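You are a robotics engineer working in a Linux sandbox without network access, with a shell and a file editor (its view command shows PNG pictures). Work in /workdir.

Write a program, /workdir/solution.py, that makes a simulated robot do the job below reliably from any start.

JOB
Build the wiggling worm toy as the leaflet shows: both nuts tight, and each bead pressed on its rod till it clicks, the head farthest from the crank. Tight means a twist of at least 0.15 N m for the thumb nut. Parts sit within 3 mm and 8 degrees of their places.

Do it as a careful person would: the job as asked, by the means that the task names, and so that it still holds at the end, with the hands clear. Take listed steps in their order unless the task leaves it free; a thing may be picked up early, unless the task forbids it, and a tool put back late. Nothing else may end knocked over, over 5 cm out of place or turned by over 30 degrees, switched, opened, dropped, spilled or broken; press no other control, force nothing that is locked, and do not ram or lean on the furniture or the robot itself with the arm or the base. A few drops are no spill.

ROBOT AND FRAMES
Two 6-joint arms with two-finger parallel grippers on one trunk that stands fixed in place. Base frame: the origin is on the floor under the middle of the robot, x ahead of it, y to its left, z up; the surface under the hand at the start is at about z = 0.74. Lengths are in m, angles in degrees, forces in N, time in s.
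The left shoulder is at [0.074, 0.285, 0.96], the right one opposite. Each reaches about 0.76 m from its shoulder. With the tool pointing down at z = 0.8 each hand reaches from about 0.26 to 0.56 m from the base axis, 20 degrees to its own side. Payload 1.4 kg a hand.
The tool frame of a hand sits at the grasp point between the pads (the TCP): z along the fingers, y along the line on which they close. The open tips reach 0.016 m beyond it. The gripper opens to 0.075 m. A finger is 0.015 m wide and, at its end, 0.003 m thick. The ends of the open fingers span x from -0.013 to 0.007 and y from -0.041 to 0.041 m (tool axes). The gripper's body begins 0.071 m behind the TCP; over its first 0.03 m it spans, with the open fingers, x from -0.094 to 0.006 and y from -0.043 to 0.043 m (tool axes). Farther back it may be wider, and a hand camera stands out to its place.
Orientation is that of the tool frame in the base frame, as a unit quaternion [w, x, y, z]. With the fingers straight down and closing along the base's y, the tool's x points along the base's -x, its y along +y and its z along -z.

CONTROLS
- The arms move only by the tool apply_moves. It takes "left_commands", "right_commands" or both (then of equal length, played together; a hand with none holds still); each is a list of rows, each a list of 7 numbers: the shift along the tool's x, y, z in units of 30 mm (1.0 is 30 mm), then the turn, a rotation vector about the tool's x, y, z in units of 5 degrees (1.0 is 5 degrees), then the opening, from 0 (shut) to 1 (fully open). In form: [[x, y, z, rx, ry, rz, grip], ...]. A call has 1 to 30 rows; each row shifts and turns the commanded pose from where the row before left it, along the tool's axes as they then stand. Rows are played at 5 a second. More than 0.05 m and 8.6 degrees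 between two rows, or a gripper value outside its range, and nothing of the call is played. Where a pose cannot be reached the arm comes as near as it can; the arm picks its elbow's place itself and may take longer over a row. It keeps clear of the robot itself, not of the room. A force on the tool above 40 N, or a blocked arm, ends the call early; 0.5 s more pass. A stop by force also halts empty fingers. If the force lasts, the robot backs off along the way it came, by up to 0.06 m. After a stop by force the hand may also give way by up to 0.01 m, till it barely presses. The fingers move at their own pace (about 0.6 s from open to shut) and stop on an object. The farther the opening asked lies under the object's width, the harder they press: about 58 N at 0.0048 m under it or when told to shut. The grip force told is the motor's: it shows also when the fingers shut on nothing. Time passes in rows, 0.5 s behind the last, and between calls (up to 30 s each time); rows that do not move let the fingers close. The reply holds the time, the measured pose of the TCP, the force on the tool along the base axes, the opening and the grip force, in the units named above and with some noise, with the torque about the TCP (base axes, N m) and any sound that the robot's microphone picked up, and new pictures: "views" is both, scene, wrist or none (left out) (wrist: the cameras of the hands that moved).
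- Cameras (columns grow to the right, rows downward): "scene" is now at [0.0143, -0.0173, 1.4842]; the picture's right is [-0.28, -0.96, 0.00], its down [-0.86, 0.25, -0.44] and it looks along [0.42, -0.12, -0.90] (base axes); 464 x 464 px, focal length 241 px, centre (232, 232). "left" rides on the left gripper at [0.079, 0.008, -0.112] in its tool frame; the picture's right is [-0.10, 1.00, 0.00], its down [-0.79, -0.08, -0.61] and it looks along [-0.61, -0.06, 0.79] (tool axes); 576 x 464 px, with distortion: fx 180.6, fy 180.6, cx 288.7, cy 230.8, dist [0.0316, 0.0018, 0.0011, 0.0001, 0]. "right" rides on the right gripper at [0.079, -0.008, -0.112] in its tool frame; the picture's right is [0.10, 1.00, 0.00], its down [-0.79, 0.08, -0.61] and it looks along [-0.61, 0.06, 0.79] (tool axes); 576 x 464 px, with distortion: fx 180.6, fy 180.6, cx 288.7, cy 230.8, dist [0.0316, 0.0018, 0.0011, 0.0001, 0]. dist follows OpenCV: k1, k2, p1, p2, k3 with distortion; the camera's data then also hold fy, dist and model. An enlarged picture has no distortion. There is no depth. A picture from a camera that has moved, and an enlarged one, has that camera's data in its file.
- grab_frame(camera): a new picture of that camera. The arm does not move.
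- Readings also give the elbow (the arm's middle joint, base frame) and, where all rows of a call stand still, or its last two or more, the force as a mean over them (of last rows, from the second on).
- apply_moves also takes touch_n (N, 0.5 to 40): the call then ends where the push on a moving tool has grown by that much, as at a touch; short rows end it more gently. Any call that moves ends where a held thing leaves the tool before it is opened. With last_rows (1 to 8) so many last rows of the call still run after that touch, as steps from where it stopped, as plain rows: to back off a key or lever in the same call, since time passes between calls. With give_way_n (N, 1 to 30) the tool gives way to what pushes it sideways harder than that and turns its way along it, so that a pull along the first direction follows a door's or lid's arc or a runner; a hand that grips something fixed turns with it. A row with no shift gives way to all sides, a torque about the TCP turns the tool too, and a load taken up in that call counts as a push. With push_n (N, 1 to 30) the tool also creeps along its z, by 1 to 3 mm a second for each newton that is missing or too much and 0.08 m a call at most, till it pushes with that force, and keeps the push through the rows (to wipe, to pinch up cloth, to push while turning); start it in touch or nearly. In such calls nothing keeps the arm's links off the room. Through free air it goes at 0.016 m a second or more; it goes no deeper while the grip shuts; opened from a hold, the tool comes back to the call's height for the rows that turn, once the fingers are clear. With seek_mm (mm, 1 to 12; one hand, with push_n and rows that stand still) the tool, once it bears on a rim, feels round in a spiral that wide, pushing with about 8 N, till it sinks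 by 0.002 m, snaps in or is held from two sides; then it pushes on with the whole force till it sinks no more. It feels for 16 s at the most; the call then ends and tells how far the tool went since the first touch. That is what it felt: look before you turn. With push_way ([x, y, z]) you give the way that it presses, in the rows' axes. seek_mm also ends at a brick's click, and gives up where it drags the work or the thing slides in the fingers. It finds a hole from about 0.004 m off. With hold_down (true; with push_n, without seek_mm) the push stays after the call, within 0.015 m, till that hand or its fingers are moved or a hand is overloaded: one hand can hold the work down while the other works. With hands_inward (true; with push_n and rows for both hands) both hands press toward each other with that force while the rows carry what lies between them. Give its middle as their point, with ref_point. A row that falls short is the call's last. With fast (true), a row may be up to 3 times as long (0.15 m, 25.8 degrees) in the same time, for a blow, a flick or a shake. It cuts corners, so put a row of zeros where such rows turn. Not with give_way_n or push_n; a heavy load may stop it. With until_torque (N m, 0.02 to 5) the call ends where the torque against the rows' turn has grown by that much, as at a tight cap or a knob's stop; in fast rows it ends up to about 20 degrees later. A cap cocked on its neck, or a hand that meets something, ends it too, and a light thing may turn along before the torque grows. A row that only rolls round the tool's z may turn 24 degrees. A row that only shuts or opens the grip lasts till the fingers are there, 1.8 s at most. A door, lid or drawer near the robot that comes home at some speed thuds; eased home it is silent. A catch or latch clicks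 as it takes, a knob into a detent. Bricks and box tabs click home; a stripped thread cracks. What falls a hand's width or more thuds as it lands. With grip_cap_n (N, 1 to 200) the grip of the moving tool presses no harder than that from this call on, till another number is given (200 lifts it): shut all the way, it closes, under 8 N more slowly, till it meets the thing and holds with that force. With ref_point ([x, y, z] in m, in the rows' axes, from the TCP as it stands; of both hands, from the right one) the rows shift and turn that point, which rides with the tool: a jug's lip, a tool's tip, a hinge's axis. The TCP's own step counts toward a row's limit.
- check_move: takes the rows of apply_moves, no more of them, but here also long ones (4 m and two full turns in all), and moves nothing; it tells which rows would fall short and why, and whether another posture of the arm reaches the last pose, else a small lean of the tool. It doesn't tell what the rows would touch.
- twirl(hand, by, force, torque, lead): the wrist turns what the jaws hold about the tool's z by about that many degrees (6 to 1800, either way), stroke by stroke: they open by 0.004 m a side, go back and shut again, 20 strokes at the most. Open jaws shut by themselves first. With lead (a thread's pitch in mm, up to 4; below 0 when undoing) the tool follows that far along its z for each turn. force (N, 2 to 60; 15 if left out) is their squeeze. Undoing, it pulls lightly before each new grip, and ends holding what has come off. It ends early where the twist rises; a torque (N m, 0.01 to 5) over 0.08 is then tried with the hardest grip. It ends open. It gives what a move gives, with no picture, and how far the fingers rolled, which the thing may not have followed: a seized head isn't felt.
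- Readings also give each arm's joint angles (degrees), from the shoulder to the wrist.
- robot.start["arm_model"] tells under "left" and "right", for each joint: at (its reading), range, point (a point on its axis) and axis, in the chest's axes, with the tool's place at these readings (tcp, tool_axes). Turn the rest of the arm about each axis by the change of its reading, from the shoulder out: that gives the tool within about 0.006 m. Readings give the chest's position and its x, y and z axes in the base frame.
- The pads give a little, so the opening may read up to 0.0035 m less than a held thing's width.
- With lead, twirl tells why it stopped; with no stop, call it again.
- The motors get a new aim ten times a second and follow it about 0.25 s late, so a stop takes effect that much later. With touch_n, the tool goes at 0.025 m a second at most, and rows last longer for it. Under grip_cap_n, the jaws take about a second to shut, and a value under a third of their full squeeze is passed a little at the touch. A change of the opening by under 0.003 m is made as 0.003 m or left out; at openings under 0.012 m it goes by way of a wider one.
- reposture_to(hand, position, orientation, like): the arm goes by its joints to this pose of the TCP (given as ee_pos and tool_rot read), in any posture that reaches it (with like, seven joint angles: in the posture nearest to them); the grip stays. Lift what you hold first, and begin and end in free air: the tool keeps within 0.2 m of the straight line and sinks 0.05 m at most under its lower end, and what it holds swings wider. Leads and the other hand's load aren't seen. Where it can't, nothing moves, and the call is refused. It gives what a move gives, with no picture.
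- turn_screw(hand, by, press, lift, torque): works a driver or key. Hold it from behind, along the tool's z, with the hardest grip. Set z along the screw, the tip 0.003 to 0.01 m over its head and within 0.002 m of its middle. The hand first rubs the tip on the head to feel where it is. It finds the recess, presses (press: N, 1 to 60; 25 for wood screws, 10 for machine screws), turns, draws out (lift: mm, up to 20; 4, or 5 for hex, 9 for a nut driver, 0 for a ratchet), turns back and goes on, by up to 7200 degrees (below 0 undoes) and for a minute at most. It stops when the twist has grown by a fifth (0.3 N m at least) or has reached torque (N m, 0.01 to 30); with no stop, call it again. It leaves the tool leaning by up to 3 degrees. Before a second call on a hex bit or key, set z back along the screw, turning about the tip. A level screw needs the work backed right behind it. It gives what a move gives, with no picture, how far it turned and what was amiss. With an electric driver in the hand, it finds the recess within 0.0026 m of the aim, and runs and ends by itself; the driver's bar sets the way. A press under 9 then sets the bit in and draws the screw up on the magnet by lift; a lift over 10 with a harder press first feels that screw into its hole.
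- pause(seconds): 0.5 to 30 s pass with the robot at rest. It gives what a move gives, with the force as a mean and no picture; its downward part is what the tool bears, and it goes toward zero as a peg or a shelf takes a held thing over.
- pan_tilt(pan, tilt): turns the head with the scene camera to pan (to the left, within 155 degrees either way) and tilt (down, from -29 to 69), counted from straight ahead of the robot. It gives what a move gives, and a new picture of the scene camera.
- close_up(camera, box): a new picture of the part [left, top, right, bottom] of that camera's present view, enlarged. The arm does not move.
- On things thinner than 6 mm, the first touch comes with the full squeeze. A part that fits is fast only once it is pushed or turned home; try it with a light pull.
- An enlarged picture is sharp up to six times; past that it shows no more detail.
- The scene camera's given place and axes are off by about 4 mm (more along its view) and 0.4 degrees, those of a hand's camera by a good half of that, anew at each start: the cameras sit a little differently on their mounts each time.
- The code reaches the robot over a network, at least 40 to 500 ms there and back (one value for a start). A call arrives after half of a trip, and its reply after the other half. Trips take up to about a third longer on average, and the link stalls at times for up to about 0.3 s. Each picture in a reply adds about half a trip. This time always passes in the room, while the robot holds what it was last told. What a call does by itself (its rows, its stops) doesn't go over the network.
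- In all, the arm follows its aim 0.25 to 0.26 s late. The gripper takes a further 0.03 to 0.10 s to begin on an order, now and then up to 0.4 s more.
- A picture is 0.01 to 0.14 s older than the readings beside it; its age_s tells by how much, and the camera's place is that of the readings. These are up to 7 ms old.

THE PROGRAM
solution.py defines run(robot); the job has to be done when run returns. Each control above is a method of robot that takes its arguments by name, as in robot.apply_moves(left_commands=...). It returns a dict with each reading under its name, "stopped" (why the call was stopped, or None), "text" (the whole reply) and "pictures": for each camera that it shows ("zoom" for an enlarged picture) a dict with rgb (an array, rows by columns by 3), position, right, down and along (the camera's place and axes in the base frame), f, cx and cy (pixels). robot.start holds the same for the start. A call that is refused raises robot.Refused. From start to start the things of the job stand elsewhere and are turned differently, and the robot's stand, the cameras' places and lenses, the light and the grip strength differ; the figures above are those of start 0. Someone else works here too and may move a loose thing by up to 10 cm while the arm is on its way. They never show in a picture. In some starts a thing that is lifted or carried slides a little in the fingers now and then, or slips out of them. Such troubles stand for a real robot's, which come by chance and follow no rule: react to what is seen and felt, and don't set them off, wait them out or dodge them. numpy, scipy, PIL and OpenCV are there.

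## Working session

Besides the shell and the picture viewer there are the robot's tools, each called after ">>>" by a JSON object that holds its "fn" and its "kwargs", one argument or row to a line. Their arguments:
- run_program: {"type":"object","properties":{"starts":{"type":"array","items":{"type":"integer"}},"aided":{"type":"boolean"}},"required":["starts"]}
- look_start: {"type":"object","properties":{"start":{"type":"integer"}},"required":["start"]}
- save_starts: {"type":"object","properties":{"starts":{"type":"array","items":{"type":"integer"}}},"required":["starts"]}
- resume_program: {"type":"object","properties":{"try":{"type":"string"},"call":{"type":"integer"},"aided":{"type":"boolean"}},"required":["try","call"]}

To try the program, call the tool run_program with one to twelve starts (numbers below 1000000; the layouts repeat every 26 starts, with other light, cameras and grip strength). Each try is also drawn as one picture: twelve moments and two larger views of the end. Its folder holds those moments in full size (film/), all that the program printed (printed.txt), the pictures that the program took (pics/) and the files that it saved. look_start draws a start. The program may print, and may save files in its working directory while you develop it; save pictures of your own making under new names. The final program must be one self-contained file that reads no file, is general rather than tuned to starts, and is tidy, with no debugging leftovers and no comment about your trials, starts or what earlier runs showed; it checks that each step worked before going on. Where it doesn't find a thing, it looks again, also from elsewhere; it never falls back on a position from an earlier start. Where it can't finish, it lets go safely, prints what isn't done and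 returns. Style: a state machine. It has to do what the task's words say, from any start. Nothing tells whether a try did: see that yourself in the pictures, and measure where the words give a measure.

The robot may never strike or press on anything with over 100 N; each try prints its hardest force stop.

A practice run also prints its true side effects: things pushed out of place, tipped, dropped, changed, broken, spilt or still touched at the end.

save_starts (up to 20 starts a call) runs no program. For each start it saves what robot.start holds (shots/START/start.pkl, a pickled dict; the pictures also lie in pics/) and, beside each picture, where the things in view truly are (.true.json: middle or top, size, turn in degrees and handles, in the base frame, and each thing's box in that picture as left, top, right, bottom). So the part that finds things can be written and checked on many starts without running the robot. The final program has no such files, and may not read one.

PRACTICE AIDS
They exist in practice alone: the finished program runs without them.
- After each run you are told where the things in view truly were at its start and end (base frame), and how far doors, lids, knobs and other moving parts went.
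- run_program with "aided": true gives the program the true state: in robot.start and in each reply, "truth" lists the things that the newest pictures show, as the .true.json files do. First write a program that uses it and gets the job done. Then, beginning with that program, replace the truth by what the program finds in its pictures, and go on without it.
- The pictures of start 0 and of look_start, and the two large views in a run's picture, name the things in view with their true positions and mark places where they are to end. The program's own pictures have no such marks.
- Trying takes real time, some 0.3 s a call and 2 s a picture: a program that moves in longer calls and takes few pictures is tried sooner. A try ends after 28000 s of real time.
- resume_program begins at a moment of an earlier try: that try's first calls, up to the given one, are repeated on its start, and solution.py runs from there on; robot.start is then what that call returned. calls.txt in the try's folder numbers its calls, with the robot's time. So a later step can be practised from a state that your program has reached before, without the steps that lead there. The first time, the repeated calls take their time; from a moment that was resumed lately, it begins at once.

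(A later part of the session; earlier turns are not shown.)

```bash
cd /workdir && sed -n 420,760p src/job.py
```

```text
            if is_card and top.p[2] - arm.tool.p[2] > 0.6 * LIFT:
                arm.push([arm.tool] * 4, -pull)  # a straight pull frees a card that is wedged
                log("   pull", pull, (arm.tool.p - plan.tool.p) * 1e3, arm.force)  # DEV
                arm.move(top, 0.025, free=False)
        self.measure_load([arm.look()] + [self.toy_view() for _ in range(is_card)])
        return State.INSERT if plan.is_home else State.SET_DOWN

    def insert(self):
        """Carries the part to its place and feels it in."""
        arm, bench, (kind, place) = self.arm, self.bench, self.todo[0]
        self.tries["insert", kind, place] += 1
        as_held = Grips(stacked([arm.tool]), stacked([arm.in_hand]), self.plan.width, vec(0))
        plan = best_way_home(arm, self.room(), bench, self.part, place, as_held) or self.plan
        fitting = Fitting(arm, lambda: bench.home(kind, place, last_bit(kind, arm.in_hand)), plan.goal)
        rod = bench.fitted("rod", place) if kind in BEADS else None
        afar = [self.head.zoom(rod.pose.p, 0.2)] if rod else []
        arm.travel(self.room(), fitting.above(STAND_OFF[kind]))
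        arm.sounds = ""
        for offset in OFFSETS:
            views = self.watch_toy()
            self.measure_load(views)
            if rod:
                bench.confirm((afar or views[1:]) + [views[0], arm.zoom(rod.pose @ (0.03 * EZ), 0.09)], rod)
            afar = []
            if fitting.feel_in(offset) and self.measure_load(self.watch_toy()):
                if fitting.is_in(0.003) and np.abs(fitting.misses()[:, :2]).max() < (0.008 if rod else 0.005):
                    return State.RELEASE
            fitting.withdraw()
        raise Hindered("the part doesn't go in")

    def release(self):
        """Lets go of the part and sees whether it sits at its place."""
        self.let_go()
        self.bench.parts.remove(self.part)
        if not self.arrived(*self.todo[0]):
            raise Hindered("the part isn't seen at its place")
        return self.step_done() if self.part.kind in BEADS and self.arm.heard_snap else State.CHOOSE

    def set_down(self):
        """Lays the part where the plan has it. The card and a rod go back into what they stood in."""
        arm, part, there = self.arm, self.part, self.plan.goal
        fitting = Fitting(arm, lambda: (there, SOCKETS.get(part.kind, 0.0)), there)
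        arm.travel(self.room(), backed(there @ arm.in_hand.inv(), LIFT))
        for offset in 2 * OFFSETS[1:]:
            self.measure_load([arm.look()])
            if fitting.feel_in(offset) if part.kind in SOCKETS else fitting.lay():
                self.let_go()
                part.maybe_tipped, part.bad_grips = part.kind in BEADS, part.bad_grips[-2:]
                part.pose.p[2], self.tries["set down"] = there.p[2], 0
                return State.CHOOSE
            fitting.withdraw()
        raise Hindered("the part can't be set down")

    # ---- fastening it
    def reach_round(self, part, point, width, span):
        """Brings open fingers round a fitted part, at the upper end of a stroke that turns it."""
        self.stroke = best_stroke(self.arms, self.room(part), point, width, span)
        if self.stroke is None:
            raise Hindered("no hand can turn the part")
        log("   stroke", self.stroke.arm.side, self.stroke[1:])  # DEV
        self.use(self.stroke.arm)
        self.arm.travel(self.room(), backed(self.stroke.pose(point, self.stroke.high), LIFT), width)

    def slack(self):
        """How far the nut stands above the bar."""
        return self.part.pose.p[2] - self.bench.home("nut", self.part.place)[0].p[2]

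    def nut_grip(self):
        return self.bench.home("nut", self.part.place)[0].p + (max(self.slack(), 0) + 0.005) * EZ

    def grip_nut(self, force):
        self.arm.grip(0, force)
        if abs(self.arm.width - THICKNESS["nut"]) > 0.0035:
            raise Hindered("the fingers don't hold the nut")

    def screw(self):
        """Runs a nut down its stud with a light grip. Each stroke leads the toy back toward where it stood."""
        bench, nut, width = self.bench, self.part, THICKNESS["nut"] + 0.011
        self.reach_round(nut, self.nut_grip(), width, 120)
        arm, stroke = self.arm, self.stroke
        self.sits(nut)
        arm.move(stroke.pose(self.nut_grip(), stroke.high), 0.04)
        fresh = abs(self.slack() - PROUD["nut"]) < 0.001
        left = 360 * PROUD["nut"] / LEAD - 45 if fresh else 360 * (self.slack() - 0.0007) / LEAD
        for k in range(80):
            end = max(stroke.low, stroke.high - left)
            if stroke.high - end < 20 or self.tries["tighten", nut]:
                return State.TIGHTEN
            back = np.clip(0.2 * (bench.site @ bench.toy.inv() @ nut.pose.p - nut.pose.p), -0.003, 0.003)
            watchful = k % 3 == 0 or norm(back) > 0.001
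            if watchful:
                arm.look()
                arm.settle(stroke.pose(self.nut_grip(), stroke.high), 0.0018, tries=2)
            self.grip_nut(6)
            free = stroke.sweep(self.nut_grip(), stroke.high, end, back, until_torque=0.15)
            arm.grip(width)
            nut.pose = nut.pose.shifted((end - stroke.high) / 360 * LEAD * EZ)
            if watchful or left < 400 or not free:
                self.sits(nut)
            left = np.clip(left - (stroke.high - end), *(360 * (self.slack() + vec(-0.001, 0.0007)) / LEAD))
            log("   stroke left", left, "slack", self.slack() * 1e3, free)  # DEV
            stroke.swing_back(self.nut_grip(), end)
            left = left if free or self.slack() > 0.001 else 0
        raise Hindered("the nut doesn't run down")

    def tighten(self):
        """Turns the nut on with a hard grip, bearing down on it, till the twist is well over what is asked."""
        arm, bench, stroke, twists = self.arm, self.bench, self.stroke, [0.0, 0.0]
        self.tries["tighten", self.part] += 1
        for _ in range(10):
            self.watch_toy()
            arm.settle(stroke.pose(self.nut_grip(), stroke.high))
            self.grip_nut(HARDEST)
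            self.watch_toy()
            yaw, first = stroke.high, heading(bench.toy)
            arm.push([stroke.pose(self.nut_grip(), yaw)] * 4, BEARING)
            while yaw > stroke.low:
                yaw -= 7 if len(twists) > 4 and max(twists[-3:]) < 0.12 else 3
                arm.push([stroke.pose(self.nut_grip(), yaw)], BEARING, wait=5)
                twists.append((arm.moment + np.cross(arm.tool.p - self.nut_grip(), arm.force))[2])
                most = np.mean(sorted(twists)[-2:])
                dragged = not bench.track_toy([self.toy_view()]) or wrap(first - heading(bench.toy)) > 1.0
                log("   twist", yaw, twists[-1], "dragged", wrap(first - heading(bench.toy)), "width", arm.width * 1e3, "hand", heading(arm.tool), arm.force, arm.reply[arm.side + "_gripper_force"], "true", truth_now(arm, self.nut_grip()))  # DEV
                if most > 0.31 or dragged:
                    arm.push([arm.tool] * 4, 0)
                    self.let_go()
                    if self.sits(self.part) and most > 0.26 and self.slack() < 0.0015:
                        return self.step_done()
                    raise Hindered("the nut isn't tight yet")
            arm.push([arm.tool] * 4, 0)
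            arm.grip(THICKNESS["nut"] + 0.011)
            self.sits(self.part)
            stroke.swing_back(self.nut_grip(), yaw)
        raise Hindered("the nut doesn't get tight")

    def bear_on(self, bead, forces, enough):
        """Bears down on a bead with one force after the other till a test says that it is enough.
        Tells whether the bead is at its place afterwards."""
        arm, tool = best_pose(self.arms, self.room(bead), *presses(bead.pose.p), STRADDLE, 0.02)
        if arm is None:
            raise Hindered("no hand can press the bead")
        self.use(arm)
        log("   press", arm.side, arm.angles(tool).round(), "pitch", np.degrees(np.arcsin(-tool.R[2, :2])))  # DEV
        arm.sounds, before = "", bead.pose.p
        arm.travel(self.room(), tool.shifted(0.015 * EZ), STRADDLE)
        self.sits(bead)
        tool = tool.shifted(bead.pose.p - before)
        arm.settle(tool.shifted(0.003 * EZ), 0.001, [CRADLE], 3)
        arm.move(tool.shifted(-0.001 * EZ), 0.015, free=False)
        lead = 0 * EZ
        for force in forces:
            arm.push([tool.shifted((arm.tool.p - tool.p) * EZ + lead)] * 2, force, CRADLE, 1)
            off = arm.tool @ CRADLE - tool @ CRADLE
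            lead = np.clip(lead - 0.5 * off, -0.003, 0.003) * (1, 1, 0)
            if enough() or norm(off[:2]) > 0.009 or off[2] < -0.018:
                break
        log("   pressed", force, tool.R.T @ off * 1e3, arm.force, arm.width * 1e3, arm.sounds)  # DEV
        arm.push([tool.shifted((arm.tool.p - tool.p) * EZ)] * 4, 0, CRADLE, 1)
        if arm.width > STRADDLE + 0.0025 or tool.p[2] - arm.tool.p[2] > 0.013:
            arm.grip(2 * BEAD_R + 0.008)  # fingers that have slid round the bead would draw its rod out
        arm.move(tool.shifted(0.02 * EZ), 0.04)
        self.bench.track_cams(self.watch_toy())
        return self.sits(bead)

    def press(self):
        """Presses a bead on its rod, harder and harder, till it clicks."""
        bench, bead, rod = self.bench, self.part, self.bench.fitted("rod", self.part.place)
        sits, clicked = self.bear_on(bead, (4, *range(8, 35, 2)), lambda: self.arm.heard_snap), self.arm.heard_snap
        if not (sits or self.view_place(bead.kind, bead.place) and self.sits(bead)):
            bench.parts.remove(bead)
            if not self.sits(rod):
                bench.parts.remove(rod)
                self.todo.insert(0, ("rod", rod.place))
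            raise Hindered("the bead isn't on its rod")
        if not clicked:
            if self.try_again(("press", bead.place), 2):
                raise Hindered("the bead doesn't click")
            self.flaws.append(f"no click was heard from the bead on rod {bead.place + 1}")
        return self.step_done()

    # ---- ending
    def offset(self, part, views):
        """How far a bead sways, nothing for another part that sits, or None if it isn't seen at its place.
        Where the head's views don't show it there, a hand looks."""
        bench = self.bench
        if not (bench.confirm(views, part) and bench.is_home(part)):
            if not (self.view_place(part.kind, part.place) and self.sits(part)):
                return None
            views = [self.arm.zoom(part.pose.p, ZOOM[part.kind])]
        return norm(bench.sway(views, part)) if part.kind in BEADS else 0.0

    def inspect(self):
        """With the hands clear, sees whether the camshaft stands as it did, the head looks ahead and all parts sit."""
        bench, parts = self.bench, [self.bench.fitted(*step) for step in STEPS]
        self.park(*self.arms)
        views = [self.head.zoom(bench.toy @ mm(0, y, 90), 0.24) for y in (-70, 70)]
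        bench.track_toy(views)
        bench.track_cams(views)
        bench.confirm(views, parts[-1])
        face = pose_by_eyes(views[1], parts[-1].pose.p)
        self.gaze = heading(bench.toy.inv() @ face) if face else 180
        log("   inspect phase", bench.phase, "face", self.gaze, "toy", (bench.site.inv() @ bench.toy).p * 1e3, heading(bench.site.inv() @ bench.toy))  # DEV
        dbg("inspect", views, toy=bench.toy, pts=[p.pose.p for p in bench.parts])  # DEV
        if abs(bench.phase) > 12 and self.try_again("align", 8):
            return State.ALIGN
        if abs(self.gaze) > 4.5 and self.try_again("face", 4):
            return State.FACE
        offsets = {part: self.offset(part, views) for part in parts}
        log("   offsets", vec(*(offsets[p] or -0.001 for p in sorted(parts[12:], key=lambda p: p.place))) * 1e3)  # DEV
        self.leaning = sorted((part for part in parts if (offsets[part] or 0) > 0.78 * SWAY), key=lambda part: part.place)
        if any(offsets[bead] > 0.88 * SWAY for bead in self.leaning) and self.try_again("straighten", 10):
            return State.STRAIGHTEN
        self.park(*self.arms)
        flaws = self.flaws + ["the head isn't seen to look ahead"] * int(abs(self.gaze) > 8)
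        flaws += [f"the {NAMES[part.kind].format(part.place + 1)} isn't seen at its place"
                  for part, offset in offsets.items() if offset is None or offset > SWAY]
        print("Not sure to be done: " + "; ".join(flaws) if flaws else "The toy is built.")
        return State.DONE

    def align(self):
        """Turns the camshaft back, where pressing has turned it, by bearing on a bead whose cam stands aside."""
        bench, side = self.bench, np.sign(self.bench.phase)
        sixths = max(int((abs(bench.phase) - 12) // 60), 0)

        def enough():
            bench.track_cams([self.arm.look(), self.toy_view()])
            return wrap(side * bench.phase - 60 * sixths) < 7

        self.bear_on(next(part for part in bench.parts if part.kind in BEADS and part.place == 3 + side * (1 - sixths)),
                     (4, *range(8, 30)), enough)
        return State.INSPECT

    def face(self):
        """Turns the head with its rod, stroke by stroke, till the eyes look ahead."""
        bench, head, width = self.bench, self.bench.fitted("head", 0), 2 * BEAD_R + 0.008
        self.reach_round(head, head.pose.p, width, 60)
        arm, stroke, span = self.arm, self.stroke, self.stroke.high - self.stroke.low
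        for k in range(24):
            views = self.watch_toy() + [arm.zoom(head.pose.p, ZOOM["head"])]
            bench.confirm(views, head)
            face, expected = pose_by_eyes(views[2], head.pose.p), self.gaze
            self.gaze = heading(bench.toy.inv() @ face) if face else expected
            log("   face", bool(face), self.gaze)  # DEV
            if abs(self.gaze) < 2.5:
                break
            sprung_back = np.clip(wrap(self.gaze - expected), -6, 6) if k else 0
            start, end = (stroke.low + stroke.high + np.clip(self.gaze + sprung_back, -span, span) * vec(1, -1)) / 2
            self.gaze += end - start
            arm.move(backed(stroke.pose(head.pose.p, start), LIFT))
            arm.settle(stroke.pose(head.pose.p, start), 0.0012, tries=3)
            arm.grip(0, 15)
            stroke.sweep(head.pose.p, start, end)
            arm.grip(width)
            arm.move(backed(stroke.pose(head.pose.p, end), LIFT))
        return State.INSPECT

    def straighten(self):
        """Swings a leaning rod upright about its hole, by its bead. As the rod falls back within the hole's play,
        it is swung a little farther: toward its cam's middle, and away from where it has leaned."""
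        bench, bead, width = self.bench, self.leaning.pop(0), 2 * BEAD_R + 0.01

        def swung(tool, middle):
            hole = bench.toy @ vec(0, ROD_Y[bead.place], BAR_TOP - BAR_HALF[2])
            beyond = 0.08 * cam_middles(bench.phase)[bead.place, 0] - 0.12 * self.sways[bead]
            return tool.turned(swing(middle - hole, bench.toy.R @ vec(beyond, 0, middle[2] - hole[2])), hole)

        tools, costs = bead_grips(bead.pose.p)
        costs += np.minimum(*(arm.strain(swung(tools, bead.pose.p)) for arm in self.arms))
        arm, tool = best_pose(self.arms, self.room(bead), tools, costs, width, LIFT)
        if arm is None:
            raise Hindered("no hand can grip the bead")
        self.use(arm)
        log("   straighten", bead.place, arm.side, arm.angles(tool).round())  # DEV
        arm.travel(self.room(), backed(tool, LIFT), width)
        views = self.watch_toy()[1:] + [arm.zoom(bead.pose.p, ZOOM[bead.kind])]
        self.sways[bead] = 0.6 * self.sways[bead] + bench.sway(views, bead) @ bench.toy.R[:, 0]
        tool = tool.shifted(bead.pose.p - tool @ PAD)
        arm.move(tool, 0.04)
        arm.look()
        if arm.settle(tool, 0.0006) < 0.002:
            arm.grip(0, 10)
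            held, lead = (arm.tool.inv() @ bead.pose.p) * (1, 0, 1), 0.001 * EZ
            upright = swung(arm.tool, arm.tool @ held)
            arm.move(upright.shifted(lead), 0.006, free=False)
            arm.look()
            for _ in range(2):
                miss = (upright @ held - arm.tool @ held) * (1, 1, 0)
                log("   led", miss * 1e3, np.degrees(rotvec(arm.tool.R @ upright.R.T)), arm.width * 1e3)  # DEV
                if norm(miss) > 0.0007:
                    lead = lead + 0.6 * miss
                    arm.move(upright.shifted(lead), free=False)
            arm.grip(width)
        arm.move(backed(arm.tool, LIFT))
        return State.STRAIGHTEN if self.leaning else State.INSPECT

    def recover(self):
        """After a slip or a hindrance: frees the hand and takes up the work again."""
        arm = self.arm
        if not self.bench or not all(hand.is_calibrated for hand in self.arms):
            return State.SURVEY if self.try_again("survey", 2) else State.GIVE_UP
        if self.plan and self.part:
            self.part.bad_grips.append(self.plan.tool.R)
        if arm.has_lost_load:
            log("   slipped at", self.bench.toy.inv() @ arm.load.p * 1e3)  # DEV
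            arm.held.pose = arm.load
            self.bench.parts.remove(arm.held)
            arm.held = None
            dbg("slipped", [arm.look(), self.toy_view()], toy=self.bench.toy, pose=self.part.pose)  # DEV
        if arm.held and self.plan.is_home and self.try_again(("go on", self.part), 3 if arm.held.kind == "card" else 1):
            return State.INSERT
        if arm.held:
            spot = arm.held.kind in ROUND_KINDS and nearest_rest(arm, self.bench, self.plan.goal.R)
            self.plan = self.plan._replace(goal=spot or self.plan.tool @ self.plan.in_hand, is_home=False)
            return State.SET_DOWN if self.try_again("set down", 4) else State.GIVE_UP
        if not self.try_again("troubles", MOST_TROUBLES):
            return State.GIVE_UP
        if arm.opening == 0:
            self.let_go()
        self.park(*self.arms)
        self.bench.track_toy([self.toy_view()])
        return State.CHOOSE

    def give_up(self):
        """Tells what isn't done, lowers a held part on to what is under it and draws the hands back."""
        print("Not done:", ", ".join(NAMES[kind].format(place + 1) for kind, place in self.todo) or "the last check")
        arm = self.arm
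        if arm.held and not arm.has_lost_load:
            way = stacked(arm.tool.shifted(-drop * EZ) for drop in np.arange(0, 0.4, 0.002))
            arm.move(way[np.argmax(arm.gaps(self.room(), way) < 0.001)], 0.04, free=False)
            self.let_go()
        arm.held = None
        self.park(*self.arms)
        return State.DONE


def run(robot):
    if dev_run(robot):  # DEV
        return  # DEV
    Job(robot).run()
```

```bash
cd /workdir && cat tools/lg; grep -n "TROUBLE\|SCREW\|INSERT" runs/043_start209/log.txt | head -20; grep -n "TROUBLE" runs/043_start157/log.txt | head
```

```text
#!/bin/bash
# lg run [grep -v pattern]
grep -vE "${2:- look }" /workdir/runs/$1/log.txt | sed 's/  */ /g; s/\[ /[/g; s/ \]/]/g' | cut -c1-${3:-220}
25:[45 61] INSERT 
57:[78 96] INSERT 
89:[110 131] INSERT 
132:[154 180] SCREW 
139:[164 202] TROUBLE Hindered("the fingers don't hold the nut")
143:[168 211] SCREW 
150:[178 226] TROUBLE Hindered("the fingers don't hold the nut")
154:[182 234] SCREW 
161:[191 248] TROUBLE Hindered("the fingers don't hold the nut")
165:[195 257] SCREW 
171:[204 271] TROUBLE Hindered("the fingers don't hold the nut")
175:[208 279] SCREW 
182:[218 295] TROUBLE Hindered("the fingers don't hold the nut")
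186:[222 303] SCREW 
192:[232 318] TROUBLE Hindered("the fingers don't hold the nut")
196:[236 327] SCREW 
203:[245 342] TROUBLE Hindered("the fingers don't hold the nut")
207:[249 350] SCREW 
213:[258 364] TROUBLE Hindered("the fingers don't hold the nut")
217:[262 372] SCREW 
643:[775 1203] TROUBLE Hindered("the left arm can't get where it has to")
646:[776 1205] TROUBLE Hindered("the left arm can't get where it has to")
756:[892 1380] TROUBLE Hindered("the part can't be set down")
863:[1006 1550] TROUBLE Hindered("the part can't be set down")
974:[1124 1725] TROUBLE Hindered("the part can't be set down")
1081:[1238 1894] TROUBLE Hindered("the part can't be set down")
```

```bash
cd /workdir && tools/lg 043_start209 XXX 170 | sed -n 1,165p
```

```text
[0 0] SURVEY 
[10 7] find card [0.8]
[10 7] find rod [0.87 0.71 0.9 0.7 0.69 0.85 0.91 0.83]
[10 7] site [504.9 -107.1 749.] 0.005 0.806 []
[10 7] CALIBRATE 
[15 21] fingers left [0.77 0.81 -0.13] 0.843
[16 21] look left [-2.39 -29.36 -6.46] [2.46 5.83 1.5] [1409. 1. 0.17 428. 981.]
[18 24] look left [9.13 3.22 -1.88] [1.72 -0.58 0.27] [1535. 0.98 0.19 487. 1014.]
[20 28] look left [0.07 -4.65 3.32] [0.07 -0.93 -0.04] [1704. 1. 0.24 1024. 680.]
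[26 41] fingers right [-1.38 -1.45 1.5] 0.69
[27 41] look right [-5.53 5.48 3.55] [0.34 -2.13 -3.08] [2376. 1. 0.08 952. 1424.]
[29 44] look right [-0.35 1.59 -0.21] [-0.38 0.07 -0.03] [1050. 1. 0.08 409. 641.]
[31 48] look right [-1.21 1.36 -2.35] [-0.07 0.05 0.14] [1083. 1. 0.06 654. 429.]
[31 48] CHOOSE [('card', 0)]
[31 48] APPROACH 
[31 48] plan right 5.95 at [100.35 -0.12 2.97] [7. 71. 37. 61. 62. -85.] pitch [27.7 8.] 
[34 52] look right [-1.02 -0.12 -0.73] [-0.04 0.01 0.01] [1317. 1. 0.05 702. 615.]
[35 52] seen card [0.03 0.28 -0.28] [0.01 0.61 -0.02] 0.464 198 sw -0.0
[35 52] TAKE 
[39 56] look right [0.67 -0.93 -0.79] [0.01 0.04 -0.09] [1360. 1. 0.06 724. 636.]
[39 56] seen card [0.12 -3. 0.77] [-0.41 -0.07 -0.13] 0.459 84 sw -0.002
[41 59] gripped 2.6 [0.6 -1.23 -5.82] 56.3
[43 61] look right [-0.6 0.61 -0.42] [-0.05 -0.02 0.07] [1487. 1. 0.05 806. 681.]
[45 61] in hand [1.88 0. -0.72] [-0.67 1.72 -0.01] [-0.18 -0.89 -4.38] 0.576 133 0.759
[45 61] INSERT 
[45 61] RISE 12 -8.168
[49 68] look right [-0.06 0.11 0.85] [0.03 -0.04 0.04] [1040. 1. 0.06 469. 571.]
[49 68] toy frame [0.14 -0.03] 0.059 0.768 395
[50 68] in hand [-0.05 0.13 -1.62] [1.01 0.13 -0.45] [-0.41 -1.22 2.01] 0.74 185 0.652
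[52 70] look right [0.21 -0.85 0.09] [0.01 0.01 -0.09] [975. 1. 0.06 446. 529.]
[53 71] hover [-0.31 0.67 20.35] [-0.8 0.67 20.3]
[54 73] miss [-0.86 -0.38 14.23] [0.14 -0.38 14.25] entry 17.213
[55 74] miss [0.28 -0.26 4.9] [0.31 -0.26 4.81] entry 17.213
[56 75] miss [-0.22 0.54 -2.79] [0.12 0.54 -2.8] entry 17.213
[56 75] miss [-0.22 0.54 -2.79] [0.12 0.54 -2.8] entry 17.213
[58 75] look right [-0.04 -0.59 -0.05] [0.02 0. -0.1] [795. 1. 0.04 378. 417.]
[58 75] toy frame [0.06 0.09] 0.009 0.753 341
[59 75] in hand [-0.09 -0.16 0.11] [0.26 0.27 -0.] [0.38 -0.06 -0.68] 0.778 151 0.788
[59 75] miss [0.05 -0.03 -3.75] [0.12 -0.02 -2.65] entry 17.213
[59 75] RELEASE 
[63 79] look right [0.18 -0. -0.05] [0.01 -0.01 -0.05] [1003. 1. 0.07 445. 558.]
[63 79] toy frame [-0.01 -0.02] -0.001 0.755 428
[63 79] seen card [0.05 -0.05 0.01] [0.14 -0.46 -0.01] 0.648 267 sw -0.0
[63 79] placed card 0 [0.06 -0.03 0.01] 0.476
[63 79] CHOOSE [('card', 0)]
[63 79] CHOOSE [('bar', 0)]
[63 79] APPROACH 
[63 79] plan right 1.685 at [-146.16 55.95 9.7] [35. 35. 110. 22. 72. -54.] pitch [22. 0.8] 
[66 85] look right [0.43 -0.97 0.42] [-0.03 -0.09 -0.05] [696. 1. 0.06 256. 440.]
[67 85] seen bar [0.33 -0.17 -0.49] [-0.08 1.26 -0.03] 0.781 275 sw -0.001
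[67 85] TAKE 
[71 89] look right [0.19 -0.39 0.03] [-0.03 -0.03 -0.01] [630. 1. 0.05 291. 339.]
[71 89] seen bar [0.02 0.02 0.23] [0.14 -0.25 0.02] 0.765 124 sw 0.0
[75 94] gripped 31.4 [0.36 0.91 0.39] 55.9
[77 96] look right [-0.37 0.35 -0.17] [-0.04 -0.01 0.04] [662. 1. 0.06 283. 379.]
[78 96] in hand [-1. -0.03 0.08] [0.4 0.01 0.01] [0.02 1.15 -0.18] 0.803 244 0.789
[78 96] INSERT 
[81 100] look right [-0.08 0.61 0.33] [-0. -0.05 0.12] [1733. 1. 0.06 1028. 705.]
[81 100] toy frame [-0.02 -0.08] -0.074 0.884 329
[82 100] in hand [-0.25 -0.07 0.22] [0.79 -0.1 0.05] [0.08 0.26 -0.22] 0.874 465 0.874
[84 102] look right [0.22 0.25 0.15] [0.01 -0.03 0.04] [1768. 1. 0.05 1052. 716.]
[86 105] hover [-0.98 -0.42 35.51] [-0.2 -0.42 35.43]
[87 106] miss [0.79 0.54 31.73] [-0.27 0.54 30.76] entry 33.2
[89 108] look right [0.74 -1.67 -0.23] [0. 0.03 -0.18] [1804. 1. 0.06 1082. 722.]
[89 108] miss [-0.19 -0.82 25.87] [0.05 -0.82 25.51] entry 33.2
[90 110] miss [0.13 0.82 13.01] [-0.25 0.82 12.05] entry 33.2
[91 112] miss [1.43 0.06 0.08] [0.64 0.06 -0.53] entry 33.2
[91 112] miss [1.43 0.06 0.08] [0.64 0.06 -0.53] entry 33.2
[93 112] look right [0.16 -0.44 0.4] [0.01 -0.03 -0.06] [1703. 1. 0.06 1009. 694.]
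[93 112] toy frame [0.01 0.01] 0.045 0.864 279
[94 112] in hand [-0.05 0.01 0.01] [-0.17 0.14 0.] [-0.01 0.05 -0.01] 0.809 444 0.807
[94 112] miss [0.73 0.44 -0.] [0.07 0.44 0.47] entry 33.2
[94 112] RELEASE 
[98 116] look right [-0.32 0.58 -0.32] [-0.02 -0. 0.03] [1810. 1. 0.06 1017. 793.]
[98 116] toy frame [0.01 -0.01] -0.034 0.662 323
[98 116] seen bar [0.35 0.53 0.01] [-0.17 -0.63 -0.11] 0.833 408 sw -0.002
[98 116] placed bar 0 [0.33 0.53 0.01] 0.653
[98 116] CHOOSE [('bar', 0)]
[98 116] CHOOSE [('nut', 0)]
[98 116] APPROACH 
[98 116] plan right 1.634 at [-82.04 -117.23 7.23] [11. 26. 133. -11. 88. -8.] pitch [33.98 1.62] 
[101 123] look right [-0.62 -0.19 0.33] [0.01 -0.02 -0.01] [2269. 1. 0.05 1120. 1149.]
[102 123] seen nut [-0.78 -0.25 -0.05] [0.95 2.06 0.39] 0.747 112 sw -0.49
[102 123] TAKE 
[105 126] look right [-0.47 0.82 0.28] [0.01 0. 0.12] [1703. 1. 0.05 881. 822.]
[107 129] gripped 24.3 [0.49 0.7 -0.97] 56.2
[109 131] look right [-0.09 0.76 -0.36] [-0. 0.04 0.14] [1217. 1. 0.05 588. 629.]
[110 131] in hand [-0.43 -0.06 0.5] [-0.05 0.53 0.06] [1.21 0.29 -0.91] 0.762 80 0.752
[110 131] INSERT 
[113 136] look right [1.6 -2.16 1.1] [0.21 0.08 -0.01] [458. 1. 0.04 123. 335.]
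[113 136] toy bar [0.08 0.28] -0.488 0.612 137
[114 136] in hand [-0.46 0. 0.26] [0.09 -0.1 -0.39] [1.2 0.36 -0.63] 0.737 87 0.739
[116 138] look right [0.61 -0.26 0.4] [0.18 0.1 0.04] [521. 1. 0.04 140. 381.]
[119 141] hover [-1.46 -1.47 17.01]
[120 143] miss [-0.49 -0.82 16.49] entry 15.0
[122 145] look right [-0.01 0.01 -0.36] [0.09 0.07 0.06] [582. 1. 0.03 155. 427.]
[122 145] miss [-0.51 -0.5 16.06] entry 15.0
[123 148] miss [-0.16 -0.66 15.99] entry 15.0
[125 150] look right [-0.09 -0.24 -0.09] [0.1 0.07 0.02] [599. 1. 0.04 155. 444.]
[125 150] miss [-0.37 -0.6 15.88] entry 15.0
[126 152] miss [0.04 -0.34 15.89] entry 15.0
[128 155] look right [0.29 0.03 -0.13] [0.1 0.04 -0.] [589. 1. 0.04 153. 436.]
[128 155] miss [0.13 -0.57 15.8] entry 15.0
[129 157] miss [0.42 -0.69 15.56] entry 15.0
[129 157] miss [0.42 -0.69 15.56] entry 15.0
[132 158] look right [-0.68 0.52 -0.34] [0.1 0.1 0.05] [473. 1. 0.03 135. 338.]
[132 158] toy bar [0.24 -0.52] 0.023 0.69 145
[133 158] in hand [-0.23 0.01 0.1] [0.1 0.01 0.14] [0.32 0.1 -0.15] 0.701 89 0.693
[135 160] look right [-0.99 1.56 -0.34] [0.1 0.07 0.17] [583. 1. 0.04 151. 432.]
[136 162] hover [-0.63 0.41 18.19]
[137 163] miss [1.98 0.96 15.66] entry 15.0
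[139 165] look right [0.45 -0.28 0.1] [0.11 0.04 -0.03] [557. 1. 0.03 141. 416.]
[139 165] miss [0.25 0.9 16.15] entry 15.0
[140 168] miss [0.76 0.22 15.86] entry 15.0
[142 170] look right [-0.27 0.44 0.03] [0.09 0.03 0.05] [579. 1. 0.03 144. 435.]
[142 170] miss [-0.68 -0.21 15.33] entry 15.0
[143 173] miss [-0.16 -0.65 14.02] entry 15.0
[145 175] look right [0.5 -0.62 -0.68] [0.02 0.06 -0.04] [615. 1. 0.04 169. 446.]
[145 175] miss [-1.05 -0.77 11.4] entry 15.0
[146 177] miss [1.21 -0.62 5.63] entry 15.0
[146 177] miss [1.21 -0.62 5.63] entry 15.0
[148 177] look right [-0.47 0.54 0.35] [0.1 0.02 0.04] [622. 1. 0.04 167. 455.]
[148 177] toy bar [-0.42 0.8] -0.056 0.576 106
[149 177] in hand [-0.45 0.01 0.26] [-0.28 -0.24 0.04] [0.71 0.22 -0.4] 0.833 100 0.808
[149 177] miss [0.47 -0.23 5.62] entry 15.0
[149 177] RELEASE 
[153 180] look right [-0.39 0.36 -0.2] [0.07 0.07 0.03] [454. 1. 0.05 105. 349.]
[153 180] toy bar [0.58 1.15] 0.248 0.599 136
[154 180] seen nut [0.08 -0.73 0.14] [0. 0. 13.61] 0.622 140 sw 0.82
[154 180] placed nut 0 [0.14 -1.88 6.14] 0.0
[154 180] CHOOSE [('nut', 0)]
[154 180] SCREW 
[154 180] stroke left (28, -90, 30)
[155 188] RISE 16 -1000.0
[160 196] look left [-0.72 0.82 0.44] [0.09 0.32 0.11] [650. 1. 0.06 183. 465.]
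[160 196] toy bar [0.02 0.1] 0.181 0.602 216
[161 196] seen nut [-0.13 1.29 0.22] [0. 0. 0.5] 0.232 53 sw 0.282
[163 199] look left [-0.67 0.43 0.88] [-0.11 0.36 0.09] [560. 1. 0.11 147. 413.]
[164 202] TROUBLE Hindered("the fingers don't hold the nut")
[164 202] RECOVER 
[168 211] toy bar [0.06 0.03] -0.004 0.895 272
[168 211] CHOOSE [('nut', 0)]
[168 211] SCREW 
[168 211] stroke left (28, -90, 30)
[168 211] RISE 4 -1000.0
[173 219] look left [-0.29 0.56 -1.28] [0.02 -0.02 0.05] [626. 1. 0.07 177. 449.]
[173 219] toy bar [0.12 0.] -0.088 0.615 220
[174 219] seen nut [-0.53 1.35 0.13] [0. 0. 0.32] 0.232 53 sw 0.569
[176 221] look left [-0.29 -0.3 1.09] [-0.07 0.19 0.05] [551. 1. 0.1 136. 415.]
[178 226] TROUBLE Hindered("the fingers don't hold the nut")
[178 226] RECOVER 
[182 234] toy bar [-0.12 -0.01] 0.089 0.895 272
[182 234] CHOOSE [('nut', 0)]
[182 234] SCREW 
[182 234] stroke left (28, -90, 30)
[182 234] RISE 8 -1000.0
[187 243] look left [0.01 0.53 -1.35] [0.04 -0.02 0.02] [618. 1. 0.06 176. 442.]
[187 243] toy bar [0.1 0.02] -0.068 0.605 216
[188 243] seen nut [-0.41 1.26 0.11] [0. 0. 1.19] 0.237 54 sw 0.38
[190 245] look left [-0.1 -0.08 1.02] [-0.06 0.16 0.06] [558. 1. 0.11 158. 400.]
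[191 248] TROUBLE Hindered("the fingers don't hold the nut")
[191 248] RECOVER 
[195 257] toy bar [-0.1 -0.03] 0.07 0.891 271
[195 257] CHOOSE [('nut', 0)]
[195 257] SCREW 
```

```bash
cd /workdir && tools/lg 043_start157 XXX 170 | sed -n 600,690p
```

```text
[725 1126] APPROACH 
[725 1126] plan right 0.687 at [-39.88 260.53 42.5] [48. 59. 58. 24. 91. -1.] pitch [40. -0.17] 
[728 1136] look right [1.18 -1.28 -0.07] [-0.1 -0.08 -0.12] [738. 1. 0.07 299. 439.]
[729 1136] seen rod [0.36 0.08 0.03] [-0.08 -0.07 0.] 0.926 100 sw -0.638
[729 1136] TAKE 
[732 1139] look right [-1.4 0.87 0.09] [-0.08 -0.03 0.11] [897. 1. 0.06 327. 570.]
[734 1142] gripped 6.8 [0.42 -0.48 -1.96] 56.2
[736 1145] look right [-0.17 0.1 -0.49] [-0.06 -0.02 0.05] [821. 1. 0.07 341. 480.]
[737 1145] in hand [-0.46 -0.07 0.91] [-0.14 -0.41 -46.02] [0.09 -0.04 -0.8] 0.96 95 0.98
[737 1145] INSERT 
[740 1151] look right no grid None [1739. 1. 0.14 896. 843.]
[740 1151] toy bar [0.05 0.03] -0.105 0.623 327
[741 1151] in hand [-1.36 0.08 1.43] [0.05 -0.07 14.66] [0.87 1.01 -2.31] 0.805 107 0.837
[743 1154] look right no grid None [1739. 1. 0.14 896. 843.]
[745 1157] hover [-0.04 -0.35 38.89]
[746 1158] miss [-0.83 0.2 32.69] entry 35.151
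[747 1160] miss [2.1 0.36 28.65] entry 35.151
[748 1161] miss [1.91 1.12 13.35] entry 35.151
[749 1163] miss [1.93 0.79 -0.22] entry 35.151
[749 1163] miss [1.93 0.79 -0.22] entry 35.151
[751 1163] look right [0.4 0.25 0.09] [-0.04 -0.03 0.01] [250. 1. 0.04 54. 195.]
[751 1163] toy bar [-0.16 -0.05] 0.091 0.789 374
[752 1163] in hand [-0.13 0.07 -1.2] [-0.25 0.04 12.3] [-0.92 -0.89 1.53] 0.941 32 0.971
[752 1163] miss [2.09 1.2 1.28] entry 35.151
[752 1163] RELEASE 
[756 1168] look right no grid None [1726. 1. 0.15 880. 846.]
[756 1168] toy bar [0.02 0.31] 0.1 0.686 359
[757 1168] seen rod [-0.74 0.97 0.09] [0.06 -0.94 0.1] 0.826 90 sw -0.333
[757 1168] placed rod 4 [-0.8 0.65 0.09] 0.941
[757 1168] CHOOSE [('rod', 4)]
[757 1168] CHOOSE [('rod', 3)]
[757 1168] APPROACH 
[758 1175] plan left 0.754 at [10.62 260.49 42.5] [20. 26. 116. -9. 94. 2.] pitch [40. 0.17] 
[758 1175] RISE 16 -1000.0
[762 1183] look left [2.11 1.75 1.2] [-0.05 -0.14 0.08] [433. 1. 0.09 42. 391.]
[763 1183] seen rod [1.07 -0.6 0.2] [0.34 -0.02 -0.] 0.778 84 sw -0.885
[763 1183] TAKE 
[766 1187] look left no grid None [433. 1. 0.09 42. 391.]
[770 1193] gripped 6.6 [0.33 1.28 0.2] 55.8
[772 1195] look left [0.24 0.1 -0.37] [-0.04 0.05 0.02] [427. 1. 0.08 37. 390.]
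[773 1195] in hand [0.15 0.22 0.05] [-0.15 -0.04 20.11] [4.66 -1.45 -15.47] 0.65 65 0.766
[773 1195] INSERT 
[773 1195] RISE 8 -5.468
[775 1203] TROUBLE Hindered("the left arm can't get where it has to")
[775 1203] RECOVER 
[775 1203] INSERT 
[776 1205] TROUBLE Hindered("the left arm can't get where it has to")
[776 1205] RECOVER 
[776 1205] SET_DOWN 
[778 1210] look left [0. -1.75 0.88] [-0.23 -0.08 -0.07] [601. 1. 0.09 143. 458.]
[779 1210] in hand [-1.16 -0.15 -1.25] [-0.06 -0.81 78.57] [-1.72 0.47 5.07] 0.879 109 0.902
[781 1212] look left [-0.01 -1.24 0.32] [-0.12 -0.03 -0.04] [559. 1. 0.09 128. 431.]
[784 1216] hover [-0.02 -0.31 24.33]
[785 1218] miss [-0.08 -0.35 19.65] entry 22.0
[786 1219] miss [0.94 -0.17 14.41] entry 22.0
[787 1221] miss [1.4 -0.5 4.98] entry 22.0
[788 1222] miss [1.65 -0.52 4.83] entry 22.0
[790 1225] look left [0.38 0.15 0.68] [-0.07 -0.07 0.01] [528. 1. 0.08 72. 456.]
[790 1225] miss [2.16 0.4 5.81] entry 22.0
[791 1228] miss [1.95 -0.4 6.05] entry 22.0
[793 1230] look left [0.4 0.38 0.28] [-0.02 -0.04 0.06] [506. 1. 0.08 59. 447.]
[793 1230] miss [2.36 0.32 5.97] entry 22.0
[794 1233] miss [2.14 -0.6 5.92] entry 22.0
[796 1235] look left [0.03 0.18 0.] [-0.01 -0. 0.01] [527. 1. 0.08 69. 458.]
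[796 1235] miss [2.47 0.29 5.96] entry 22.0
[797 1238] miss [1.98 -0.85 6.09] entry 22.0
[797 1238] miss [1.98 -0.85 6.09] entry 22.0
[799 1240] look left [-0.2 -0.51 -0.64] [-0.06 0.06 0.01] [591. 1. 0.09 145. 446.]
[800 1240] in hand [0.63 -0.09 -0.11] [-0.11 -0.35 91.48] [-4.38 1.29 1.55] 0.867 104 0.865
[802 1242] look left [0.48 1.41 -0.04] [-0.07 0.01 0.17] [543. 1. 0.1 108. 435.]
[805 1246] hover [-2.16 0.13 25.77]
[806 1248] miss [-1. -0.64 21.27] entry 22.0
[808 1250] look left [-0.39 -1.73 0.08] [-0.07 0.01 -0.13] [526. 1. 0.09 81. 445.]
[808 1250] miss [-3.54 -0.99 19.55] entry 22.0
[809 1252] miss [0.16 0.37 14.1] entry 22.0
[810 1254] miss [0.9 -1.76 5.15] entry 22.0
[811 1256] miss [1.28 -1.15 5.25] entry 22.0
[812 1258] miss [1.84 -0.98 5.62] entry 22.0
[814 1260] look left [-0.05 -0.86 0.8] [-0.08 -0.07 -0.06] [492. 1. 0.08 42. 450.]
[814 1260] miss [2.16 -0.71 6.48] entry 22.0
[815 1263] miss [2.31 -1.45 6.69] entry 22.0
[817 1266] look left [-0.01 -0.33 0.26] [-0.04 -0.01 -0.03] [479. 1. 0.08 38. 441.]
[817 1266] miss [2.36 -0.76 6.64] entry 22.0
[818 1269] miss [2.54 -0.57 6.89] entry 22.0
[818 1269] miss [2.54 -0.57 6.89] entry 22.0
[820 1270] look left [-0.28 0.03 -0.97] [-0.03 0.08 -0.01] [569. 1. 0.1 126. 443.]
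[821 1270] in hand [-0.02 0.28 -0.23] [0.4 -0.04 47.05] [-0.89 0.58 -0.59] 0.891 115 0.843
[823 1273] look left [0.67 1.82 0.81] [-0.14 -0.06 0.23] [668. 1. 0.09 202. 466.]
[824 1275] hover [-0.19 -0. 24.49]
[825 1276] miss [-0.77 0.71 17.97] entry 22.0
[826 1278] miss [-0.71 0.04 5.05] entry 22.0
```

```bash
cd /workdir && cat src/dev.py | sed -n 1,136p; ls runs/043_start209 runs/043_start209/dbg | head -60; ls runs/043_start209/pics | sed -n 150,200p
```

```text
import os, pickle, sys, time
np.set_printoptions(precision=2, suppress=True, linewidth=200, legacy="1.25")
_LOG = {"f": None, "n": 0, "calls": 0, "t": 0.0, "truth": None}


def log(*a):
    a = [round(float(x), 3) if isinstance(x, (float, np.floating)) else x for x in a]
    print(f"[{_LOG['calls']} {_LOG['t']:.0f}]", *a, file=_LOG["f"] or sys.stdout, flush=True)


class Spy:
    def __init__(self, robot):
        self._r = robot
        _LOG["f"] = open("log.txt", "w")
        _LOG["truth"] = robot.start.get("truth")
        os.makedirs("dbg", exist_ok=True)

    def __getattr__(self, name):
        f = getattr(self._r, name)
        if name in ("start", "Refused"):
            return f

        def call(**kw):
            r = f(**kw)
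            _LOG["calls"] += 1
            _LOG["t"] = r.get("t", _LOG["t"])
            if r.get("truth"):
                _LOG["truth"] = r["truth"]
                for t in r["truth"]:
                    if t["name"] == "thumb nut" and 0.84 < t["centre"][2] < 0.856:
                        nuts = _LOG.setdefault("nuts", [])
                        n = next((n for n in nuts if norm(n[0] - t["centre"]) < 0.05), None)
                        if n is None:
                            nuts.append([np.array(t["centre"]), t["yaw"], 0.0])
                        else:
                            n[1], n[2] = t["yaw"], n[2] + wrap(n[1] - t["yaw"])
            known = ("t:", "stops so far", "left_", "right_", "chest", "head pan", "left joints", "right joints")
            extra = [l for l in r["text"].splitlines() if not l.startswith(known)]
            if extra and name not in ("close_up", "pan_tilt", "grab_frame"):
                log("   TEXT", " | ".join(extra)[:400])
            return r
        return call


def dbg(tag, views, fit=None, pts=None, **extra):
    """Saves views (with poses) for offline work."""
    views = views if isinstance(views, (list, tuple)) else [views]
    if _LOG["f"] is None:
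        return
    out = []
    for v in views:
        marks = None
        if fit is not None and getattr(fit, "count", 0):
            k = 0
            for w, rows, found in fit.marks:
                if w is v:
                    marks = (found, fit.good[k:k + len(rows)])
                k += len(rows)
        out.append(dict(jpg=cv2.imencode(".jpg", v.rgb[..., ::-1], [cv2.IMWRITE_JPEG_QUALITY, 96, cv2.IMWRITE_JPEG_SAMPLING_FACTOR, cv2.IMWRITE_JPEG_SAMPLING_FACTOR_444])[1], f=v.f, c=v.c, R=v.pose.R, p=v.pose.p,
                        blocked=np.packbits(v.blocked > 0.5), marks=marks, pts=pts))
    extra = {k: (v.R, v.p) if isinstance(v, Pose) else v for k, v in extra.items()}
    pickle.dump((out, extra), open(f"dbg/{_LOG['calls']:04d}_{tag}.pkl", "wb"))


def truth_near(p):
    T = _LOG["truth"]
    if not T:
        return None
    t = min(T, key=lambda t: norm(np.array(t["centre"]) - p))
    return t["name"], (np.array(t["centre"]) - p) * 1e3, {k: v for k, v in t.items() if k in ("yaw", "tilt", "turn")}


def truth_now(arm, p):
    if not _LOG["truth"]:
        return None
    return truth_near(p)[2], next((n[2] for n in _LOG.get("nuts", []) if norm(n[0] - p) < 0.05), None)


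def true_sway(bench, i):
    T = _LOG["truth"] or []
    bar = next((t for t in T if t["name"] == "guide bar"), None)
    if not bar:
        return ""
    off = np.array(bar["centre"]) - bench.home("bar", 0)[0].p
    axis = bench.home("rod", i)[0].p + off
    near = [t for t in T if norm((np.array(t["centre"]) - axis)[:2]) < 0.012 and t is not bar]
    return " ".join(f"{t['name'][-4:]} {((np.array(t['centre']) - axis)[:2] * 1e3).round(1)} t{t.get('tilt')}" for t in near)


RESUME, ONLY, STOP_AT = None, None, None


def _module():
    import types
    m = types.ModuleType(__name__)
    m.__dict__.update(globals())
    sys.modules[__name__] = m


def dev_hook(job, state):
    if state is State.CHOOSE:
        _module()

        class P(pickle.Pickler):
            def persistent_id(self, o):
                return "robot" if isinstance(o, Spy) else "refused" if o is job.troubles[2] else "big" if isinstance(o, np.ndarray) and o.size > 1e5 else None
        os.makedirs("ck", exist_ok=True)
        P(open(f"ck/{_LOG['calls']}.pkl", "wb")).dump(job)
        if job.todo and job.todo[0] == STOP_AT:
            state = State.GIVE_UP
    if os.path.exists("/workdir/STOP") or os.path.exists("STOP"):
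        raise SystemExit
    log(state.name, job.todo[:1] if state is State.CHOOSE else "")
    return state


def dev_run(robot):
    robot = Spy(robot)
    resume = RESUME and robot.start["t"] > 0
    if resume:
        _module()

        class U(pickle.Unpickler):
            def persistent_load(self, i):
                return robot if i == "robot" else robot.Refused if i == "refused" else None
        _LOG["calls"], Bench.leeway = RESUME[1], 0.0
        job = U(open(f"/workdir/runs/{RESUME[0]}/ck/{RESUME[1]}.pkl", "rb")).load()
    else:
        job = Job(robot)
    if ONLY:
        job.todo = [s for s in job.todo if ONLY(*s)]
    job.run(State.CHOOSE if resume else State.SURVEY)
    log("END", job.todo, "cpu", time.process_time())
    return True
runs/043_start209:
calls.txt
ck
dbg
film
film.png
log.txt
pics
printed.txt
solution.py

runs/043_start209/dbg:
0010_survey.pkl
0035_loose_card.pkl
0039_loose_card.pkl
0045_hand_card.pkl
0049_toy.pkl
0050_hand_card.pkl
0058_toy.pkl
0059_hand_card.pkl
0063_fitted_card.pkl
0063_toy.pkl
0067_loose_bar.pkl
0071_loose_bar.pkl
0078_hand_bar.pkl
0081_toy.pkl
0082_hand_bar.pkl
0093_toy.pkl
0094_hand_bar.pkl
0098_fitted_bar.pkl
0098_toy.pkl
0102_loose_nut.pkl
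0110_hand_nut.pkl
0113_toy.pkl
0114_hand_nut.pkl
0132_toy.pkl
0133_hand_nut.pkl
0148_toy.pkl
0149_hand_nut.pkl
0153_toy.pkl
0154_fitted_nut.pkl
0160_toy.pkl
0161_fitted_nut.pkl
0168_toy.pkl
0173_toy.pkl
0174_fitted_nut.pkl
0182_toy.pkl
0187_toy.pkl
0188_fitted_nut.pkl
0195_toy.pkl
0199_toy.pkl
0200_fitted_nut.pkl
0208_toy.pkl
0213_toy.pkl
0214_fitted_nut.pkl
0222_toy.pkl
0226_toy.pkl
0227_fitted_nut.pkl
0236_toy.pkl
0241_toy.pkl
177_zoom.png
178_zoom.json
178_zoom.png
184_zoom.json
184_zoom.png
185_zoom.json
185_zoom.png
186_zoom.json
186_zoom.png
189_zoom.json
189_zoom.png
195_zoom.json
195_zoom.png
199_zoom.json
199_zoom.png
200_zoom.json
200_zoom.png
201_zoom.json
201_zoom.png
203_zoom.json
203_zoom.png
210_zoom.json
210_zoom.png
215_zoom.json
215_zoom.png
216_zoom.json
216_zoom.png
217_zoom.json
217_zoom.png
219_zoom.json
219_zoom.png
225_zoom.json
225_zoom.png
229_zoom.json
229_zoom.png
230_zoom.json
230_zoom.png
231_zoom.json
231_zoom.png
233_zoom.json
233_zoom.png
240_zoom.json
240_zoom.png
244_zoom.json
244_zoom.png
245_zoom.json
245_zoom.png
246_zoom.json
246_zoom.png
248_zoom.json
248_zoom.png
```

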